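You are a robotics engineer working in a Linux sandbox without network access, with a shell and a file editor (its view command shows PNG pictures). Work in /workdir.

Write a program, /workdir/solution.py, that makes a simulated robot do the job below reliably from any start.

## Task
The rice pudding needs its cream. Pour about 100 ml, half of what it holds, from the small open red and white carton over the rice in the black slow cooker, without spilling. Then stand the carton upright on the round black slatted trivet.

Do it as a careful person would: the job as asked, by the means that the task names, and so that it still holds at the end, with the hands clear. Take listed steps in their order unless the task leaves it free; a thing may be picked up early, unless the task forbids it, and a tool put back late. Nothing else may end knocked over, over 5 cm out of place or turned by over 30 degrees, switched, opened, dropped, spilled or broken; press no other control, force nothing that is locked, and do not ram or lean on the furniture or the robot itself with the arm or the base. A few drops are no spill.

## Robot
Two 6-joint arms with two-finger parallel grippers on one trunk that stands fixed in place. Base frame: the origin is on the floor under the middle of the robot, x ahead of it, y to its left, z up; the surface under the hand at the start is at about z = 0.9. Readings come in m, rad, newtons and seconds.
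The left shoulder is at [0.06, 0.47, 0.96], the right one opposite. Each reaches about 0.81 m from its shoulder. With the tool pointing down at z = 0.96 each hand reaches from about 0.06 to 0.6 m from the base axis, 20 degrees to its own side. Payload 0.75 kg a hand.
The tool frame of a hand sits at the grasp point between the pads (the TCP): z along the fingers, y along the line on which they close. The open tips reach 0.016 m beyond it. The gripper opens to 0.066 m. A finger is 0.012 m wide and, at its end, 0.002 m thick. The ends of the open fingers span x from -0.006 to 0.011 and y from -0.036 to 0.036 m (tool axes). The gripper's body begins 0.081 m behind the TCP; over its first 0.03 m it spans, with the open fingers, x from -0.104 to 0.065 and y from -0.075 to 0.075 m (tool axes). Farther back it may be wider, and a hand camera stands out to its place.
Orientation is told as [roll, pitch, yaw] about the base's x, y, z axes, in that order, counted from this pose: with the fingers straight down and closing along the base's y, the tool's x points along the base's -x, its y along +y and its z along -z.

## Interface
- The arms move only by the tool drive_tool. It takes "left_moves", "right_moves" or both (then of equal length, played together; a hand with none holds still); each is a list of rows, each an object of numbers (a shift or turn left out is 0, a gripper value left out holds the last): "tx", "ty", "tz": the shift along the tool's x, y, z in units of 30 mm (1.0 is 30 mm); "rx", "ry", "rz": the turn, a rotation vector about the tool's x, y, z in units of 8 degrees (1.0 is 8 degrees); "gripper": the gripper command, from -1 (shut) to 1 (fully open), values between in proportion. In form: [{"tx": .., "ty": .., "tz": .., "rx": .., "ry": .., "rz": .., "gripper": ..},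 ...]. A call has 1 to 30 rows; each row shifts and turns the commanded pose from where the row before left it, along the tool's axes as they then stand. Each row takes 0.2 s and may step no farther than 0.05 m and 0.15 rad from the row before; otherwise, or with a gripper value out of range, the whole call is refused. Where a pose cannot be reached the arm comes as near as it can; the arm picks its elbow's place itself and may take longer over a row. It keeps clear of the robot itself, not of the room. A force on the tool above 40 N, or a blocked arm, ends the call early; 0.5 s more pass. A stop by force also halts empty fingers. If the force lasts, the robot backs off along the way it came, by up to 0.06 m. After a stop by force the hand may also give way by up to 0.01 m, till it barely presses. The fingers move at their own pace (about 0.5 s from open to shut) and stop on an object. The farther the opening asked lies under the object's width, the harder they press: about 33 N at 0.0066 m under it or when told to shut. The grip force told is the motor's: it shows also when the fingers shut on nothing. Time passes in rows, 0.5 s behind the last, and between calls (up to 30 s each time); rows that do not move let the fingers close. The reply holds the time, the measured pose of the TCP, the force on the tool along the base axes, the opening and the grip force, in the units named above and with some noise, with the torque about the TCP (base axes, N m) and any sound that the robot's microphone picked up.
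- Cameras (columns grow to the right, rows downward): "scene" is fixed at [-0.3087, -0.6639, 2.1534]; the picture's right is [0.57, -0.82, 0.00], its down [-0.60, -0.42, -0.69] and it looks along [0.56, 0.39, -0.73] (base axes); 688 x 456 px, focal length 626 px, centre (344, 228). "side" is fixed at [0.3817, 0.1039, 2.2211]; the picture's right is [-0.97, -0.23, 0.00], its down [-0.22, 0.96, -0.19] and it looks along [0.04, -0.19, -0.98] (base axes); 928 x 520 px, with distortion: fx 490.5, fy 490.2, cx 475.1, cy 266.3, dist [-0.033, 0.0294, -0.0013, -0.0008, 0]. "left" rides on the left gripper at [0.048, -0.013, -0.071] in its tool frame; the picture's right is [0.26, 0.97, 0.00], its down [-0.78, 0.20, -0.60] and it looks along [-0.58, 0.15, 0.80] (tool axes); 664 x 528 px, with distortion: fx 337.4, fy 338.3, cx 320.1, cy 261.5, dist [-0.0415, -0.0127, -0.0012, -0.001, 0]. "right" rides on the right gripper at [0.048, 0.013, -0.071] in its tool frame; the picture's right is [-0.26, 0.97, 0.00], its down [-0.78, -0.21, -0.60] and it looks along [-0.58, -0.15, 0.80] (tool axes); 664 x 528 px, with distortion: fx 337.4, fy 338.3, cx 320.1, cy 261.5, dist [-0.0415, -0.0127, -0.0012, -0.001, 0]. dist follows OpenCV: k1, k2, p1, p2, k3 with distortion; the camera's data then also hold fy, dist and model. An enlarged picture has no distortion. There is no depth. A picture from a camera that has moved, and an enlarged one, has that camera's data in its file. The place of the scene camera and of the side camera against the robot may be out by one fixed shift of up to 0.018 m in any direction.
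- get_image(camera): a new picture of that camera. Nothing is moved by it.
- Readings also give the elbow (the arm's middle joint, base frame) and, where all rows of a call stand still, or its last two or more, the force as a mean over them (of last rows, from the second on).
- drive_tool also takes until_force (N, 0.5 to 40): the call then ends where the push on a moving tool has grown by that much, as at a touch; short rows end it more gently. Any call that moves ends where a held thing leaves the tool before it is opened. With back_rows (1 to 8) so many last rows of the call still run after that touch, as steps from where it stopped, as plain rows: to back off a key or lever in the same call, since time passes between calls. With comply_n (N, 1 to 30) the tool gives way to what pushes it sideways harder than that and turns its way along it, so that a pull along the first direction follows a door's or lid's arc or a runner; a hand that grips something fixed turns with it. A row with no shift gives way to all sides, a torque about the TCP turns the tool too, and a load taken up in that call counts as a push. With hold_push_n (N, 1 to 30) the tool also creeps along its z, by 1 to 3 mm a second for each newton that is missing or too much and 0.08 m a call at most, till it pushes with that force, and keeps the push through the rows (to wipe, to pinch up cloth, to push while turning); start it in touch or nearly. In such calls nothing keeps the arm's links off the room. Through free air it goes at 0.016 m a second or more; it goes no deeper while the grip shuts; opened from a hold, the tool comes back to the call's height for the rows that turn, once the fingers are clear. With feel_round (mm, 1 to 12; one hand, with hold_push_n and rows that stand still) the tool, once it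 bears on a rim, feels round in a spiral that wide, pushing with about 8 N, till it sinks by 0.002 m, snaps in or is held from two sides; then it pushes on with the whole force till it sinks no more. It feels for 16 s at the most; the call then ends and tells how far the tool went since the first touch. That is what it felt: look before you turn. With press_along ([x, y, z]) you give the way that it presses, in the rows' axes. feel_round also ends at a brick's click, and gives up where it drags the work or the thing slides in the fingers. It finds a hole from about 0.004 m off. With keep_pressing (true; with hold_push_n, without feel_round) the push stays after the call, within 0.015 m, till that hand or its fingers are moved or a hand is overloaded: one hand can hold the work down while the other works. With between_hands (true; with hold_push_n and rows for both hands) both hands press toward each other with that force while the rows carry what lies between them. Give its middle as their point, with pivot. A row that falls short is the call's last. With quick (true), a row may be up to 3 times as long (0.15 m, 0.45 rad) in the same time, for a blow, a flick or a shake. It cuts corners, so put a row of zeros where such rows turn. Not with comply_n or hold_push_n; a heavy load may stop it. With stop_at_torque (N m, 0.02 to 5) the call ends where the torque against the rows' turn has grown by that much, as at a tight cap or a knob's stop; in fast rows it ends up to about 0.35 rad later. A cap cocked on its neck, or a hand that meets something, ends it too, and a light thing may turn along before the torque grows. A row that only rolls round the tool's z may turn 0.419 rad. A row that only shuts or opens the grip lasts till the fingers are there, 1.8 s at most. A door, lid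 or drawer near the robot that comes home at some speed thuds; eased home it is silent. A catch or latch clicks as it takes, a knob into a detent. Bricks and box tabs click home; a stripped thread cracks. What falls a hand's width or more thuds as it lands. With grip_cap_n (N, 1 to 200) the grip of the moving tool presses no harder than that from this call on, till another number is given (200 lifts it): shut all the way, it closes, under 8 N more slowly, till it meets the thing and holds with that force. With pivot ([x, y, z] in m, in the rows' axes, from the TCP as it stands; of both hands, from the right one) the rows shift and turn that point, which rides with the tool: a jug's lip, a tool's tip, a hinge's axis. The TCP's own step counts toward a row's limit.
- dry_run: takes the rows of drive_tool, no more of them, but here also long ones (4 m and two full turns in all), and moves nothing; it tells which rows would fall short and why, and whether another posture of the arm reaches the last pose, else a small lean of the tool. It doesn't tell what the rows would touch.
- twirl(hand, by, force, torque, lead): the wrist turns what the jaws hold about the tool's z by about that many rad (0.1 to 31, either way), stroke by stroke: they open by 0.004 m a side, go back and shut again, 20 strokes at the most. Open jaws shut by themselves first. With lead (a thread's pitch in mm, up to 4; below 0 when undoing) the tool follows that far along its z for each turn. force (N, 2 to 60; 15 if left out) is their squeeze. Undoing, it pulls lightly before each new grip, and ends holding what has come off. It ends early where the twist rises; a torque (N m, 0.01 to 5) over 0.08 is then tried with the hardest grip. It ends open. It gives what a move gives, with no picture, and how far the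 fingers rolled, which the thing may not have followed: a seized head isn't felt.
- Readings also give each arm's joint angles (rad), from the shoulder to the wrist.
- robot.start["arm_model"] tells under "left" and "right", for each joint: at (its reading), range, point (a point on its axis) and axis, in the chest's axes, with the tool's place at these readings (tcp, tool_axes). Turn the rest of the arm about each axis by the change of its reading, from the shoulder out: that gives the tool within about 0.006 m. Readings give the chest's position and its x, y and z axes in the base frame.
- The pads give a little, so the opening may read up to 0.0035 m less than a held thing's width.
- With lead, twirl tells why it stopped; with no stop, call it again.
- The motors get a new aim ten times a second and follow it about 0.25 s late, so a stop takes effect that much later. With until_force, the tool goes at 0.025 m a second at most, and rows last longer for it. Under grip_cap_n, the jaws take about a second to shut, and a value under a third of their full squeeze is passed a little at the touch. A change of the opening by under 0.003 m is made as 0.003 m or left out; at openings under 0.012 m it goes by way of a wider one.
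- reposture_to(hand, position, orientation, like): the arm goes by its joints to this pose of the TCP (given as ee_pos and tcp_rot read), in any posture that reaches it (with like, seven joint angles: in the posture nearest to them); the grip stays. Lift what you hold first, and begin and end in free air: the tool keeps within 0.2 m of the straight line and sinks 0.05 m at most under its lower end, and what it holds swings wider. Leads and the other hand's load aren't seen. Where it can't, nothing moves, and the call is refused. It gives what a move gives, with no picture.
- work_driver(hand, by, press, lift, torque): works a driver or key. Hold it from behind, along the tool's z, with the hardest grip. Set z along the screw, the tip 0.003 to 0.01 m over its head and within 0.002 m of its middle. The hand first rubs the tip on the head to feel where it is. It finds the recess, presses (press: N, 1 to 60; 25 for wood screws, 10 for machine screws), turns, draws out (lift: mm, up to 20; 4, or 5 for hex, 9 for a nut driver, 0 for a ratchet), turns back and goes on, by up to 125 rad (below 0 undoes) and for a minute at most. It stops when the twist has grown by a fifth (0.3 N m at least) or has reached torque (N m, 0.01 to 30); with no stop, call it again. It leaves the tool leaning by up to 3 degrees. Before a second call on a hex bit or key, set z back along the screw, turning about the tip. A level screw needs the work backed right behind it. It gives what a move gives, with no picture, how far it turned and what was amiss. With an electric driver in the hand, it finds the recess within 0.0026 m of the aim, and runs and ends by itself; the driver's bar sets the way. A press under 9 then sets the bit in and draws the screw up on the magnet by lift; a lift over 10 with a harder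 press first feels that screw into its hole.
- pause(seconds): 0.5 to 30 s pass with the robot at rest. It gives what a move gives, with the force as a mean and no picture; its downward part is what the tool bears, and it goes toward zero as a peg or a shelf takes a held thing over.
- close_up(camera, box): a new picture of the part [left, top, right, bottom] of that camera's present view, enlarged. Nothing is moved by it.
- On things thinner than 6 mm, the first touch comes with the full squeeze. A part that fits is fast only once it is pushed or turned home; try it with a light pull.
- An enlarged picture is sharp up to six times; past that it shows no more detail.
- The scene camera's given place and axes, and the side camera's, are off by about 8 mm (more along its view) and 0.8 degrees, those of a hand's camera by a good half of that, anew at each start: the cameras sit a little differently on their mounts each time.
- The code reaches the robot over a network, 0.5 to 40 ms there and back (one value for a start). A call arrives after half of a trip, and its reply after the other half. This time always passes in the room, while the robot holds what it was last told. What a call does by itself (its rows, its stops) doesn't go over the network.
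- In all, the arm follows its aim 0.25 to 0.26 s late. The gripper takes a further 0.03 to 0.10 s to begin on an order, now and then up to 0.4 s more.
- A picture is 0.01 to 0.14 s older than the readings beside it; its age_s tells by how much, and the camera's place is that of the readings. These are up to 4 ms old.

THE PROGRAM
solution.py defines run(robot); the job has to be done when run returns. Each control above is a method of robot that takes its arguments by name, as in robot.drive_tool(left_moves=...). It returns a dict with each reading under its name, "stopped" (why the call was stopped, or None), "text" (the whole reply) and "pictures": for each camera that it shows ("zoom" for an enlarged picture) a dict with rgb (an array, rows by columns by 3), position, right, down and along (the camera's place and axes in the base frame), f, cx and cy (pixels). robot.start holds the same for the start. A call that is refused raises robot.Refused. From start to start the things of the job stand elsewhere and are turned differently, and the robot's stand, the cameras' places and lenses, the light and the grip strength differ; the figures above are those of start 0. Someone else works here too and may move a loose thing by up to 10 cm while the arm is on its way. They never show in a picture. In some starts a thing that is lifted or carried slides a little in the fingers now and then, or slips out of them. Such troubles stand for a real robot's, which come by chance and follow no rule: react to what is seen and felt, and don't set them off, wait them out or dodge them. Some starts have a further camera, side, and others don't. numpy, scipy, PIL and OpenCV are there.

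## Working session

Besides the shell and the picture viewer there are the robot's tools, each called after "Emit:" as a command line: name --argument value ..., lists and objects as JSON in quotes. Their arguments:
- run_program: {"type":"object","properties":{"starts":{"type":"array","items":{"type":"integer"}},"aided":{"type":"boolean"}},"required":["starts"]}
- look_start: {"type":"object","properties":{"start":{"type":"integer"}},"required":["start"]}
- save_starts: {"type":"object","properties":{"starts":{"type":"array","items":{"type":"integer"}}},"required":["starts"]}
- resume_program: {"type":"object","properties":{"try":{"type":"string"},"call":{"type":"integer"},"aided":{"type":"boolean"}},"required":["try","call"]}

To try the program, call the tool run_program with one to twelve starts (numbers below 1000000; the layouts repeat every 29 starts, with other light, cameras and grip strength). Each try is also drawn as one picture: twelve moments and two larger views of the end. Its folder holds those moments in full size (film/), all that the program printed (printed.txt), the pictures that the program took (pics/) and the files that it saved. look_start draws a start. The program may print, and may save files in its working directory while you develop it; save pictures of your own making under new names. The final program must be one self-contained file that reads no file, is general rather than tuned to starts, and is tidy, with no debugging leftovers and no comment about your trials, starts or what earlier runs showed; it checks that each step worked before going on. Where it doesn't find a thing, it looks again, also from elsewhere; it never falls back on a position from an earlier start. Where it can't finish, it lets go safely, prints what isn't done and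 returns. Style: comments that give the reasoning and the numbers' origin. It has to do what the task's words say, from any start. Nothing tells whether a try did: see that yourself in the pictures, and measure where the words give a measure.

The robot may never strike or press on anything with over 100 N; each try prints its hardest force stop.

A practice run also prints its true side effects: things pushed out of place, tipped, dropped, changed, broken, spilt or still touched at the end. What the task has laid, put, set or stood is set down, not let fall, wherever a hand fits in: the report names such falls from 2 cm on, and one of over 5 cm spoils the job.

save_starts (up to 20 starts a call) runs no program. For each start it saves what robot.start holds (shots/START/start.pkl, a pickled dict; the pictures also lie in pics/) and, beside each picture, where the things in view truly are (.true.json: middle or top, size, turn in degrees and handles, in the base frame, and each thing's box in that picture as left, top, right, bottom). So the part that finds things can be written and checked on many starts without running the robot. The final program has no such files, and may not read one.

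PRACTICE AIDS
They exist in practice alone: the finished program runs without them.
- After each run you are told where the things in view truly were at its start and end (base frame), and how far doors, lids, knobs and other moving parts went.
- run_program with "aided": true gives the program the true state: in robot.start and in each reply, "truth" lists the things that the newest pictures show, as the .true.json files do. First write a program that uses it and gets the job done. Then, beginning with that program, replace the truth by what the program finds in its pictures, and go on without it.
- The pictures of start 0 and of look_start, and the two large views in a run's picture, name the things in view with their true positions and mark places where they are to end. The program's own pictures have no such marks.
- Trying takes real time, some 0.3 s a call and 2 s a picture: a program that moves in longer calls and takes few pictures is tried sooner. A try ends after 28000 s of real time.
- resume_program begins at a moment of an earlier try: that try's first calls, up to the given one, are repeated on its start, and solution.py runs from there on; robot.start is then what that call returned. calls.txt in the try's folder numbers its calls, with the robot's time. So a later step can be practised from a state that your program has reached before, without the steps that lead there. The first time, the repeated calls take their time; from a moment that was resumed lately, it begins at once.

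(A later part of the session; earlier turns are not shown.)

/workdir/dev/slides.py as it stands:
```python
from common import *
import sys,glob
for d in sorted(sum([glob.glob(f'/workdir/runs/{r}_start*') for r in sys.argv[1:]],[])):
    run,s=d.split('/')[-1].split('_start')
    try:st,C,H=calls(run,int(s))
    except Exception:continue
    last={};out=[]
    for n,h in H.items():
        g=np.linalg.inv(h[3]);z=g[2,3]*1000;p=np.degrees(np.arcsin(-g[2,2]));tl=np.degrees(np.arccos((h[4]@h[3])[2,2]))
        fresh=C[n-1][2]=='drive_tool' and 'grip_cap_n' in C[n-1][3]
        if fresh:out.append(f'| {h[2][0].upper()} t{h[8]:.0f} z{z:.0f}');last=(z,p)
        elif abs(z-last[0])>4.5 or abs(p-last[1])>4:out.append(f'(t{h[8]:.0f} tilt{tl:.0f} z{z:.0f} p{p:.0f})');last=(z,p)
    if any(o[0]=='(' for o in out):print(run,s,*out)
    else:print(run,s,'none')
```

Emit:
run_program --starts '[1001,1002,1003,1004,1005,1006,1007,1008,1009,1010,1011,1012]'

```text
start 1001: the program ran to its end; ended at 187 s after 132 calls; force stops 0; side effects: none; picture: runs/014_start1001/film.png
truly, at the start (base frame, m): heavy cream carton middle [0.39, -0.05, 0.966], turned -90.0 degrees; stoneware crock middle [0.75, -0.35, 1.008], turned -90.0 degrees; trivet middle [0.348, 0.213, 0.909], turned 157.0 degrees; lid middle [0.33, -0.25, 0.905], turned -90.0 degrees; stoneware jug middle [0.62, -0.556, 0.993], turned 94.0 degrees; measuring cup middle [0.62, 0.54, 0.926], turned -15.0 degrees; slow cooker dial middle [0.603, -0.35, 0.943], turned to 0.0 degrees (shut 0.0, open 180.0); cinnamon sugar jar middle [0.594, -0.23, 0.981], turned -90.0 degrees; spoon middle [0.61, 0.42, 0.909], turned 10.0 degrees; top drawer middle [0.495, 0.475, 0.778], slid to 0.0 (shut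 0.0, open 0.465)
truly, at the end (base frame, m): heavy cream carton middle [0.356, 0.207, 0.984], turned -91.0 degrees; stoneware crock middle [0.75, -0.35, 1.008], turned -90.0 degrees; trivet middle [0.348, 0.213, 0.909], turned 156.0 degrees; mesh strainer middle [0.57, 0.059, 1.018], turned -38.0 degrees; cinnamon sugar jar middle [0.594, -0.23, 0.981], turned -90.0 degrees; salt shaker middle [0.566, -0.094, 0.935], turned -90.0 degrees; lid middle [0.33, -0.25, 0.905], turned -90.0 degrees; mixing bowl middle [0.611, 0.026, 0.974], turned -90.0 degrees; wooden spoon middle [0.703, -0.29, 1.042], turned -5.0 degrees; slow cooker dial middle [0.603, -0.35, 0.943], turned to 0.0 degrees (shut 0.0, open 180.0); cork stopper middle [0.747, -0.061, 0.974], turned -60.0 degrees
truly, parts that move: slow cooker dial turns from 0 (shut) to 180 (open) degrees: 0 at the start, 0 to 0 on the way, 0 at the end; top drawer slides from 0 (shut) to 465 (open) mm: 0 at the start, 0 to 0 on the way, 0 at the end; clear jar wire bail turns from 0 (shut) to 104 (open) degrees: 104 at the start, 104 to 104 on the way, 104 at the end
Done.

start 1002: the program ran to its end; ended at 254 s after 170 calls; force stops 0; side effects: none; picture: runs/014_start1002/film.png
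truly, at the start (base frame, m): heavy cream carton middle [0.39, -0.05, 0.966], turned -90.0 degrees; stoneware crock middle [0.75, -0.35, 1.008], turned -90.0 degrees; trivet middle [0.338, 0.202, 0.909], turned 168.0 degrees; lid middle [0.33, -0.25, 0.905], turned -90.0 degrees; stoneware jug middle [0.62, -0.556, 0.993], turned 94.0 degrees; measuring cup middle [0.62, 0.54, 0.926], turned -15.0 degrees; slow cooker dial middle [0.603, -0.35, 0.943], turned to 0.0 degrees (shut 0.0, open 180.0); cinnamon sugar jar middle [0.594, -0.23, 0.981], turned -90.0 degrees; spoon middle [0.61, 0.42, 0.909], turned 10.0 degrees; top drawer middle [0.495, 0.475, 0.778], slid to 0.0 (shut 0.0, open 0.465)
truly, at the end (base frame, m): heavy cream carton middle [0.349, 0.198, 0.984], turned -90.0 degrees; stoneware crock middle [0.75, -0.35, 1.008], turned -90.0 degrees; trivet middle [0.338, 0.202, 0.909], turned 168.0 degrees; mesh strainer middle [0.57, 0.059, 1.018], turned -38.0 degrees; cinnamon sugar jar middle [0.594, -0.23, 0.981], turned -90.0 degrees; salt shaker middle [0.566, -0.094, 0.935], turned -90.0 degrees; lid middle [0.33, -0.25, 0.905], turned -90.0 degrees; mixing bowl middle [0.611, 0.026, 0.974], turned -90.0 degrees; wooden spoon middle [0.703, -0.29, 1.042], turned -5.0 degrees; slow cooker dial middle [0.603, -0.35, 0.943], turned to 0.0 degrees (shut 0.0, open 180.0); cork stopper middle [0.747, -0.061, 0.974], turned -60.0 degrees
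truly, parts that move: slow cooker dial turns from 0 (shut) to 180 (open) degrees: 0 at the start, 0 to 0 on the way, 0 at the end; top drawer slides from 0 (shut) to 465 (open) mm: 0 at the start, 0 to 0 on the way, 0 at the end; clear jar wire bail turns from 0 (shut) to 104 (open) degrees: 104 at the start, 104 to 104 on the way, 104 at the end
While pouring the cream: the carton has slid in the right hand.
Done.

start 1003: the program ran to its end; ended at 256 s after 186 calls; force stops 0; side effects: none; picture: runs/014_start1003/film.png
truly, at the start (base frame, m): heavy cream carton middle [0.39, -0.05, 0.966], turned -90.0 degrees; stoneware crock middle [0.75, -0.35, 1.008], turned -90.0 degrees; trivet middle [0.354, 0.132, 0.909], turned -22.0 degrees; lid middle [0.33, -0.25, 0.905], turned -90.0 degrees; stoneware jug middle [0.62, -0.556, 0.993], turned 94.0 degrees; measuring cup middle [0.62, 0.54, 0.926], turned -15.0 degrees; slow cooker dial middle [0.603, -0.35, 0.943], turned to 0.0 degrees (shut 0.0, open 180.0); cinnamon sugar jar middle [0.594, -0.23, 0.981], turned -90.0 degrees; spoon middle [0.61, 0.42, 0.909], turned 10.0 degrees; top drawer middle [0.495, 0.475, 0.778], slid to 0.0 (shut 0.0, open 0.465)
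truly, at the end (base frame, m): heavy cream carton middle [0.366, 0.129, 0.984], turned -89.0 degrees; stoneware crock middle [0.75, -0.35, 1.008], turned -90.0 degrees; trivet middle [0.354, 0.132, 0.909], turned -22.0 degrees; cinnamon sugar jar middle [0.594, -0.23, 0.981], turned -90.0 degrees; wooden spoon middle [0.703, -0.29, 1.042], turned -5.0 degrees; salt shaker middle [0.566, -0.094, 0.935], turned -90.0 degrees; mesh strainer middle [0.57, 0.059, 1.018], turned -38.0 degrees; lid middle [0.33, -0.25, 0.905], turned -90.0 degrees; mixing bowl middle [0.611, 0.026, 0.974], turned -90.0 degrees; slow cooker dial middle [0.603, -0.35, 0.943], turned to 0.0 degrees (shut 0.0, open 180.0); cork stopper middle [0.747, -0.061, 0.974], turned -60.0 degrees; spice jar middle [0.747, -0.061, 0.937], turned -60.0 degrees; slow cooker middle [0.749, -0.35, 0.983], turned -90.0 degrees
truly, parts that move: slow cooker dial turns from 0 (shut) to 180 (open) degrees: 0 at the start, 0 to 0 on the way, 0 at the end; top drawer slides from 0 (shut) to 465 (open) mm: 0 at the start, 0 to 0 on the way, 0 at the end; clear jar wire bail turns from 0 (shut) to 104 (open) degrees: 104 at the start, 104 to 104 on the way, 104 at the end
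While pouring the cream: the carton has slid in the right hand.
While standing the carton on the trivet: the carton has slid in the left hand.
Done.

start 1004: the program ran to its end; ended at 190 s after 137 calls; force stops 0; side effects: none; picture: runs/014_start1004/film.png
truly, at the start (base frame, m): heavy cream carton middle [0.39, -0.05, 0.966], turned -90.0 degrees; stoneware crock middle [0.75, -0.35, 1.008], turned -90.0 degrees; trivet middle [0.368, 0.176, 0.909], turned 15.0 degrees; lid middle [0.33, -0.25, 0.905], turned -90.0 degrees; stoneware jug middle [0.62, -0.556, 0.993], turned 94.0 degrees; measuring cup middle [0.62, 0.54, 0.926], turned -15.0 degrees; slow cooker dial middle [0.603, -0.35, 0.943], turned to 0.0 degrees (shut 0.0, open 180.0); spoon middle [0.61, 0.42, 0.909], turned 10.0 degrees; cinnamon sugar jar middle [0.594, -0.23, 0.981], turned -90.0 degrees; top drawer middle [0.495, 0.475, 0.778], slid to 0.0 (shut 0.0, open 0.465)
truly, at the end (base frame, m): heavy cream carton middle [0.356, 0.174, 0.984], turned -89.0 degrees; stoneware crock middle [0.75, -0.35, 1.008], turned -90.0 degrees; trivet middle [0.368, 0.176, 0.909], turned 15.0 degrees; mesh strainer middle [0.57, 0.059, 1.018], turned -38.0 degrees; cinnamon sugar jar middle [0.594, -0.23, 0.981], turned -90.0 degrees; salt shaker middle [0.566, -0.094, 0.935], turned -90.0 degrees; lid middle [0.33, -0.25, 0.905], turned -90.0 degrees; mixing bowl middle [0.611, 0.026, 0.974], turned -90.0 degrees; wooden spoon middle [0.703, -0.29, 1.042], turned -5.0 degrees; slow cooker dial middle [0.603, -0.35, 0.943], turned to 0.0 degrees (shut 0.0, open 180.0); cork stopper middle [0.747, -0.061, 0.974], turned -60.0 degrees
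truly, parts that move: slow cooker dial turns from 0 (shut) to 180 (open) degrees: 0 at the start, 0 to 0 on the way, 0 at the end; top drawer slides from 0 (shut) to 465 (open) mm: 0 at the start, 0 to 0 on the way, 0 at the end; clear jar wire bail turns from 0 (shut) to 104 (open) degrees: 104 at the start, 104 to 104 on the way, 104 at the end
Done.

start 1005: the program ran to its end; ended at 188 s after 139 calls; force stops 0; side effects: none; picture: runs/014_start1005/film.png
truly, at the start (base frame, m): heavy cream carton middle [0.39, -0.1, 0.966], turned -90.0 degrees; stoneware crock middle [0.75, -0.4, 1.008], turned -90.0 degrees; trivet middle [0.349, 0.152, 0.909], turned 12.0 degrees; lid middle [0.33, -0.3, 0.905], turned -90.0 degrees; measuring cup middle [0.62, 0.49, 0.926], turned -15.0 degrees; slow cooker dial middle [0.603, -0.4, 0.943], turned to 0.0 degrees (shut 0.0, open 180.0); stoneware jug middle [0.62, -0.606, 0.993], turned 94.0 degrees; cinnamon sugar jar middle [0.594, -0.28, 0.981], turned -90.0 degrees; sponge middle [0.6, 0.66, 0.916]; top drawer middle [0.495, 0.425, 0.778], slid to 0.0 (shut 0.0, open 0.465); spoon middle [0.61, 0.37, 0.909], turned 10.0 degrees; wooden spoon middle [0.702, -0.34, 1.042], turned -5.0 degrees
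truly, at the end (base frame, m): heavy cream carton middle [0.358, 0.147, 0.984], turned -91.0 degrees; stoneware crock middle [0.75, -0.4, 1.008], turned -90.0 degrees; trivet middle [0.349, 0.152, 0.909], turned 12.0 degrees; mesh strainer middle [0.57, 0.009, 1.018], turned -38.0 degrees; salt shaker middle [0.566, -0.144, 0.935], turned -90.0 degrees; cinnamon sugar jar middle [0.594, -0.28, 0.981], turned -90.0 degrees; mixing bowl middle [0.611, -0.024, 0.974], turned -90.0 degrees; lid middle [0.33, -0.3, 0.905], turned -90.0 degrees; wooden spoon middle [0.703, -0.34, 1.042], turned -5.0 degrees; slow cooker dial middle [0.603, -0.4, 0.943], turned to 0.0 degrees (shut 0.0, open 180.0); cork stopper middle [0.747, -0.111, 0.974], turned -60.0 degrees
truly, parts that move: slow cooker dial turns from 0 (shut) to 180 (open) degrees: 0 at the start, 0 to 0 on the way, 0 at the end; top drawer slides from 0 (shut) to 465 (open) mm: 0 at the start, 0 to 0 on the way, 0 at the end; clear jar wire bail turns from 0 (shut) to 104 (open) degrees: 104 at the start, 104 to 104 on the way, 104 at the end
Done.

start 1006: the program ran to its end; ended at 189 s after 136 calls; force stops 0; side effects: none; picture: runs/014_start1006/film.png
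truly, at the start (base frame, m): heavy cream carton middle [0.39, -0.15, 0.966], turned -90.0 degrees; stoneware crock middle [0.75, -0.45, 1.008], turned -90.0 degrees; trivet middle [0.343, 0.159, 0.909], turned 90.0 degrees; lid middle [0.33, -0.35, 0.905], turned -90.0 degrees; slow cooker dial middle [0.603, -0.45, 0.943], turned to 0.0 degrees (shut 0.0, open 180.0); cinnamon sugar jar middle [0.594, -0.33, 0.981], turned -90.0 degrees; measuring cup middle [0.62, 0.44, 0.926], turned -15.0 degrees; stoneware jug middle [0.62, -0.656, 0.993], turned 94.0 degrees; sponge middle [0.6, 0.61, 0.916]; wooden spoon middle [0.702, -0.39, 1.042], turned -5.0 degrees; top drawer middle [0.495, 0.375, 0.778], slid to 0.0 (shut 0.0, open 0.465); salt shaker middle [0.566, -0.194, 0.935], turned -90.0 degrees; spoon middle [0.61, 0.32, 0.909], turned 10.0 degrees
truly, at the end (base frame, m): heavy cream carton middle [0.354, 0.157, 0.984], turned -90.0 degrees; stoneware crock middle [0.75, -0.45, 1.008], turned -90.0 degrees; trivet middle [0.343, 0.159, 0.909], turned 90.0 degrees; mesh strainer middle [0.57, -0.041, 1.018], turned -38.0 degrees; mixing bowl middle [0.611, -0.074, 0.974], turned -90.0 degrees; salt shaker middle [0.566, -0.194, 0.935], turned -90.0 degrees; cinnamon sugar jar middle [0.594, -0.33, 0.981], turned -90.0 degrees; lid middle [0.33, -0.35, 0.905], turned -90.0 degrees; wooden spoon middle [0.703, -0.39, 1.042], turned -5.0 degrees; cork stopper middle [0.747, -0.161, 0.974], turned -60.0 degrees
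truly, parts that move: slow cooker dial turns from 0 (shut) to 180 (open) degrees: 0 at the start, 0 to 0 on the way, 0 at the end; top drawer slides from 0 (shut) to 465 (open) mm: 0 at the start, 0 to 0 on the way, 0 at the end; clear jar wire bail turns from 0 (shut) to 104 (open) degrees: 104 at the start, 104 to 104 on the way, 104 at the end
Done.

start 1007: the program ran to its end; ended at 188 s after 135 calls; force stops 0; side effects: none; picture: runs/014_start1007/film.png
truly, at the start (base frame, m): heavy cream carton middle [0.39, -0.05, 0.966], turned -90.0 degrees; stoneware crock middle [0.75, -0.35, 1.008], turned -90.0 degrees; trivet middle [0.35, 0.245, 0.909], turned 71.0 degrees; lid middle [0.33, -0.25, 0.905], turned -90.0 degrees; stoneware jug middle [0.62, -0.556, 0.993], turned 94.0 degrees; measuring cup middle [0.62, 0.54, 0.926], turned -15.0 degrees; slow cooker dial middle [0.603, -0.35, 0.943], turned to 0.0 degrees (shut 0.0, open 180.0); spoon middle [0.61, 0.42, 0.909], turned 10.0 degrees; top drawer middle [0.495, 0.475, 0.778], slid to 0.0 (shut 0.0, open 0.465); cinnamon sugar jar middle [0.594, -0.23, 0.981], turned -90.0 degrees
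truly, at the end (base frame, m): heavy cream carton middle [0.357, 0.241, 0.984], turned -90.0 degrees; stoneware crock middle [0.75, -0.35, 1.008], turned -90.0 degrees; trivet middle [0.35, 0.245, 0.909], turned 71.0 degrees; mesh strainer middle [0.57, 0.059, 1.018], turned -38.0 degrees; salt shaker middle [0.566, -0.094, 0.935], turned -90.0 degrees; cinnamon sugar jar middle [0.594, -0.23, 0.981], turned -90.0 degrees; lid middle [0.33, -0.25, 0.905], turned -90.0 degrees; mixing bowl middle [0.611, 0.026, 0.974], turned -90.0 degrees; wooden spoon middle [0.703, -0.29, 1.042], turned -5.0 degrees; slow cooker dial middle [0.603, -0.35, 0.943], turned to 0.0 degrees (shut 0.0, open 180.0); cork stopper middle [0.747, -0.061, 0.974], turned -60.0 degrees
truly, parts that move: slow cooker dial turns from 0 (shut) to 180 (open) degrees: 0 at the start, 0 to 0 on the way, 0 at the end; top drawer slides from 0 (shut) to 465 (open) mm: 0 at the start, 0 to 0 on the way, 0 at the end; clear jar wire bail turns from 0 (shut) to 104 (open) degrees: 104 at the start, 104 to 104 on the way, 104 at the end; gingerbread paper tag turns from 0 (shut) to 110 (open) degrees: -0 at the start, -0 to -0 on the way, -0 at the end
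Done.

start 1008: the program ran to its end; ended at 188 s after 135 calls; force stops 0; side effects: none; picture: runs/014_start1008/film.png
truly, at the start (base frame, m): heavy cream carton middle [0.39, -0.05, 0.966], turned -90.0 degrees; stoneware crock middle [0.75, -0.35, 1.008], turned -90.0 degrees; trivet middle [0.346, 0.228, 0.909], turned 152.0 degrees; lid middle [0.33, -0.25, 0.905], turned -90.0 degrees; stoneware jug middle [0.62, -0.556, 0.993], turned 94.0 degrees; measuring cup middle [0.62, 0.54, 0.926], turned -15.0 degrees; slow cooker dial middle [0.603, -0.35, 0.943], turned to 0.0 degrees (shut 0.0, open 180.0); cinnamon sugar jar middle [0.594, -0.23, 0.981], turned -90.0 degrees; spoon middle [0.61, 0.42, 0.909], turned 10.0 degrees; top drawer middle [0.495, 0.475, 0.778], slid to 0.0 (shut 0.0, open 0.465); wooden spoon middle [0.702, -0.29, 1.042], turned -5.0 degrees
truly, at the end (base frame, m): heavy cream carton middle [0.357, 0.224, 0.984], turned -90.0 degrees; stoneware crock middle [0.75, -0.35, 1.008], turned -90.0 degrees; trivet middle [0.346, 0.228, 0.909], turned 152.0 degrees; mesh strainer middle [0.57, 0.059, 1.018], turned -38.0 degrees; cinnamon sugar jar middle [0.594, -0.23, 0.981], turned -90.0 degrees; salt shaker middle [0.566, -0.094, 0.935], turned -90.0 degrees; lid middle [0.33, -0.25, 0.905], turned -90.0 degrees; mixing bowl middle [0.611, 0.026, 0.974], turned -90.0 degrees; wooden spoon middle [0.703, -0.29, 1.042], turned -5.0 degrees; slow cooker dial middle [0.603, -0.35, 0.943], turned to 0.0 degrees (shut 0.0, open 180.0); cork stopper middle [0.747, -0.061, 0.974], turned -60.0 degrees
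truly, parts that move: slow cooker dial turns from 0 (shut) to 180 (open) degrees: 0 at the start, 0 to 0 on the way, 0 at the end; top drawer slides from 0 (shut) to 465 (open) mm: 0 at the start, 0 to 0 on the way, 0 at the end; clear jar wire bail turns from 0 (shut) to 104 (open) degrees: 104 at the start, 104 to 104 on the way, 104 at the end
Done.

start 1009: the program ran to its end; ended at 189 s after 135 calls; force stops 0; side effects: none; picture: runs/014_start1009/film.png
truly, at the start (base frame, m): heavy cream carton middle [0.39, -0.05, 0.966], turned -90.0 degrees; stoneware crock middle [0.75, -0.35, 1.008], turned -90.0 degrees; trivet middle [0.338, 0.13, 0.909], turned 179.0 degrees; lid middle [0.33, -0.25, 0.905], turned -90.0 degrees; stoneware jug middle [0.62, -0.556, 0.993], turned 94.0 degrees; measuring cup middle [0.62, 0.54, 0.926], turned -15.0 degrees; slow cooker dial middle [0.603, -0.35, 0.943], turned to 0.0 degrees (shut 0.0, open 180.0); cinnamon sugar jar middle [0.594, -0.23, 0.981], turned -90.0 degrees; spoon middle [0.61, 0.42, 0.909], turned 10.0 degrees; top drawer middle [0.495, 0.475, 0.778], slid to 0.0 (shut 0.0, open 0.465); wooden spoon middle [0.702, -0.29, 1.042], turned -5.0 degrees
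truly, at the end (base frame, m): heavy cream carton middle [0.345, 0.128, 0.984], turned -89.0 degrees; stoneware crock middle [0.75, -0.35, 1.008], turned -90.0 degrees; trivet middle [0.338, 0.13, 0.909], turned 179.0 degrees; cinnamon sugar jar middle [0.594, -0.23, 0.981], turned -90.0 degrees; lid middle [0.33, -0.25, 0.905], turned -90.0 degrees; salt shaker middle [0.566, -0.094, 0.935], turned -90.0 degrees; wooden spoon middle [0.703, -0.29, 1.042], turned -5.0 degrees; mesh strainer middle [0.57, 0.059, 1.018], turned -38.0 degrees; slow cooker dial middle [0.603, -0.35, 0.943], turned to 0.0 degrees (shut 0.0, open 180.0); mixing bowl middle [0.611, 0.026, 0.974], turned -90.0 degrees; cork stopper middle [0.747, -0.061, 0.974], turned -60.0 degrees
truly, parts that move: slow cooker dial turns from 0 (shut) to 180 (open) degrees: 0 at the start, 0 to 0 on the way, 0 at the end; top drawer slides from 0 (shut) to 465 (open) mm: 0 at the start, 0 to 0 on the way, 0 at the end; clear jar wire bail turns from 0 (shut) to 104 (open) degrees: 104 at the start, 104 to 104 on the way, 104 at the end
Done.

start 1010: the program ran to its end; ended at 248 s after 169 calls; force stops 0; side effects: none; picture: runs/014_start1010/film.png
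truly, at the start (base frame, m): heavy cream carton middle [0.39, -0.05, 0.966], turned -90.0 degrees; stoneware crock middle [0.75, -0.35, 1.008], turned -90.0 degrees; trivet middle [0.358, 0.212, 0.909], turned 161.0 degrees; lid middle [0.33, -0.25, 0.905], turned -90.0 degrees; stoneware jug middle [0.62, -0.556, 0.993], turned 94.0 degrees; measuring cup middle [0.62, 0.54, 0.926], turned -15.0 degrees; slow cooker dial middle [0.603, -0.35, 0.943], turned to 0.0 degrees (shut 0.0, open 180.0); spoon middle [0.61, 0.42, 0.909], turned 10.0 degrees; top drawer middle [0.495, 0.475, 0.778], slid to 0.0 (shut 0.0, open 0.465); cinnamon sugar jar middle [0.594, -0.23, 0.981], turned -90.0 degrees
truly, at the end (base frame, m): heavy cream carton middle [0.359, 0.211, 0.984], turned -89.0 degrees; stoneware crock middle [0.75, -0.35, 1.008], turned -90.0 degrees; trivet middle [0.358, 0.212, 0.909], turned 161.0 degrees; mesh strainer middle [0.57, 0.059, 1.018], turned -38.0 degrees; salt shaker middle [0.566, -0.094, 0.935], turned -90.0 degrees; cinnamon sugar jar middle [0.594, -0.23, 0.981], turned -90.0 degrees; lid middle [0.33, -0.25, 0.905], turned -90.0 degrees; mixing bowl middle [0.611, 0.026, 0.974], turned -90.0 degrees; wooden spoon middle [0.703, -0.29, 1.042], turned -5.0 degrees; slow cooker dial middle [0.603, -0.35, 0.943], turned to 0.0 degrees (shut 0.0, open 180.0); cork stopper middle [0.747, -0.061, 0.974], turned -60.0 degrees
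truly, parts that move: slow cooker dial turns from 0 (shut) to 180 (open) degrees: 0 at the start, 0 to 0 on the way, 0 at the end; top drawer slides from 0 (shut) to 465 (open) mm: 0 at the start, 0 to 0 on the way, 0 at the end; clear jar wire bail turns from 0 (shut) to 104 (open) degrees: 104 at the start, 104 to 104 on the way, 104 at the end
While pouring the cream: the carton has slid in the right hand.
Done.

start 1011: the program ran to its end; ended at 214 s after 154 calls; force stops 0; side effects: none; picture: runs/014_start1011/film.png
truly, at the start (base frame, m): heavy cream carton middle [0.39, -0.05, 0.966], turned -90.0 degrees; stoneware crock middle [0.75, -0.35, 1.008], turned -90.0 degrees; trivet middle [0.374, 0.107, 0.909], turned 9.0 degrees; lid middle [0.33, -0.25, 0.905], turned -90.0 degrees; stoneware jug middle [0.62, -0.556, 0.993], turned 94.0 degrees; measuring cup middle [0.62, 0.54, 0.926], turned -15.0 degrees; slow cooker dial middle [0.603, -0.35, 0.943], turned to 0.0 degrees (shut 0.0, open 180.0); spoon middle [0.61, 0.42, 0.909], turned 10.0 degrees; top drawer middle [0.495, 0.475, 0.778], slid to 0.0 (shut 0.0, open 0.465); cinnamon sugar jar middle [0.594, -0.23, 0.981], turned -90.0 degrees
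truly, at the end (base frame, m): heavy cream carton middle [0.384, 0.106, 0.984], turned -89.0 degrees; stoneware crock middle [0.75, -0.35, 1.008], turned -90.0 degrees; trivet middle [0.374, 0.107, 0.909], turned 9.0 degrees; cinnamon sugar jar middle [0.594, -0.23, 0.981], turned -90.0 degrees; mesh strainer middle [0.57, 0.059, 1.018], turned -38.0 degrees; salt shaker middle [0.566, -0.094, 0.935], turned -90.0 degrees; wooden spoon middle [0.703, -0.29, 1.042], turned -5.0 degrees; lid middle [0.33, -0.25, 0.905], turned -90.0 degrees; mixing bowl middle [0.611, 0.026, 0.974], turned -90.0 degrees; slow cooker dial middle [0.603, -0.35, 0.943], turned to 0.0 degrees (shut 0.0, open 180.0); cork stopper middle [0.747, -0.061, 0.974], turned -60.0 degrees; spice jar middle [0.747, -0.061, 0.937], turned -60.0 degrees
truly, parts that move: slow cooker dial turns from 0 (shut) to 180 (open) degrees: 0 at the start, 0 to 0 on the way, 0 at the end; top drawer slides from 0 (shut) to 465 (open) mm: 0 at the start, 0 to 0 on the way, 0 at the end; clear jar wire bail turns from 0 (shut) to 104 (open) degrees: 104 at the start, 104 to 104 on the way, 104 at the end; gingerbread paper tag turns from 0 (shut) to 110 (open) degrees: -0 at the start, -0 to -0 on the way, -0 at the end
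While standing the carton on the trivet: the carton has slid in the left hand.
Done.

start 1012: the program ran to its end; ended at 254 s after 182 calls; force stops 0; side effects: none; picture: runs/014_start1012/film.png
truly, at the start (base frame, m): heavy cream carton middle [0.39, -0.1, 0.966], turned -90.0 degrees; stoneware crock middle [0.75, -0.4, 1.008], turned -90.0 degrees; trivet middle [0.395, 0.228, 0.909], turned -86.0 degrees; lid middle [0.33, -0.3, 0.905], turned -90.0 degrees; measuring cup middle [0.62, 0.49, 0.926], turned -15.0 degrees; slow cooker dial middle [0.603, -0.4, 0.943], turned to 0.0 degrees (shut 0.0, open 180.0); stoneware jug middle [0.62, -0.606, 0.993], turned 94.0 degrees; cinnamon sugar jar middle [0.594, -0.28, 0.981], turned -90.0 degrees; sponge middle [0.6, 0.66, 0.916]; top drawer middle [0.495, 0.425, 0.778], slid to 0.0 (shut 0.0, open 0.465); wooden spoon middle [0.702, -0.34, 1.042], turned -5.0 degrees; spoon middle [0.61, 0.37, 0.909], turned 10.0 degrees
truly, at the end (base frame, m): heavy cream carton middle [0.408, 0.221, 0.984], turned -92.0 degrees; stoneware crock middle [0.75, -0.4, 1.008], turned -90.0 degrees; trivet middle [0.395, 0.228, 0.909], turned -86.0 degrees; mesh strainer middle [0.57, 0.009, 1.018], turned -38.0 degrees; salt shaker middle [0.566, -0.144, 0.935], turned -90.0 degrees; mixing bowl middle [0.611, -0.024, 0.974], turned -90.0 degrees; cinnamon sugar jar middle [0.594, -0.28, 0.981], turned -90.0 degrees; lid middle [0.33, -0.3, 0.905], turned -90.0 degrees; wooden spoon middle [0.703, -0.34, 1.042], turned -5.0 degrees; cork stopper middle [0.747, -0.111, 0.974], turned -60.0 degrees; slow cooker dial middle [0.603, -0.4, 0.943], turned to 0.0 degrees (shut 0.0, open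 180.0)
truly, parts that move: slow cooker dial turns from 0 (shut) to 180 (open) degrees: 0 at the start, 0 to 0 on the way, 0 at the end; top drawer slides from 0 (shut) to 465 (open) mm: 0 at the start, 0 to 0 on the way, 0 at the end; clear jar wire bail turns from 0 (shut) to 104 (open) degrees: 104 at the start, 104 to 104 on the way, 104 at the end
While pouring the cream: the carton has slid in the right hand.
While pouring the cream: the carton has slid in the right hand.
Done.
```

```bash
cd /workdir/dev; ls; ls parts; wc -l parts/*; python3 slides.py 014 2>&1 | tail -40
```

```text
a.png
b.png
ba.pkl
base.py
base2.py
common.py
cposes.pkl
dump.py
ed.py
exp.py
fake.py
fake2.py
fake3.py
fing.py
fing2.py
fing3.py
fing4.py
ft.py
harness.py
hf.py
kin.py
lag.py
lg.sh
lk.py
mk.sh
mk2.sh
mv.py
nopour.py
off.pkl
p1.png
p6.png
p9.png
parts
parts_v1
parts_v2
pw.py
rc.py
slides.py
t1.py
t2.py
t3.py
t4.py
tc.py
tc2.py
tc3.py
tc4.py
tc5.py
tcal.py
tj.py
tobs.py
tr.py
vis.py
wet.py
0_head.py
1_vision.py
2_arm.py
3_steps.py
4_pour.py
5_run.py
  108 parts/0_head.py
  293 parts/1_vision.py
  171 parts/2_arm.py
  219 parts/3_steps.py
   66 parts/4_pour.py
  174 parts/5_run.py
 1031 total
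014 1001 | R t35 z89 (t116 tilt1 z94 p24) | L t161 z89
014 1002 | R t35 z89 (t44 tilt15 z99 p26) (t49 tilt52 z106 p28) | R t99 z87 (t108 tilt15 z93 p24) (t175 tilt15 z101 p26) | L t227 z92
014 1003 | R t34 z90 (t37 tilt1 z117 p22) | R t70 z90 (t83 tilt52 z105 p27) (t145 tilt14 z109 p26) | L t195 z90 (t198 tilt2 z115 p21) | L t226 z90 (t238 tilt2 z96 p23)
014 1004 none
014 1005 | R t33 z89 (t47 tilt53 z99 p27) | L t161 z92
014 1006 none
014 1007 none
014 1008 none
014 1009 none
014 1010 | R t35 z90 (t44 tilt12 z95 p26) (t48 tilt51 z114 p29) | R t98 z90 (t106 tilt14 z99 p28) (t111 tilt52 z104 p29) | L t219 z91
014 1011 | R t34 z88 (t114 tilt2 z92 p24) | L t157 z90 (t160 tilt4 z117 p19) | L t189 z90
014 1012 | R t33 z91 (t36 tilt1 z117 p22) | R t68 z90 (t71 tilt1 z124 p21) | R t103 z88 (t111 tilt14 z92 p26) (t184 tilt1 z100 p28) | L t227 z94
```

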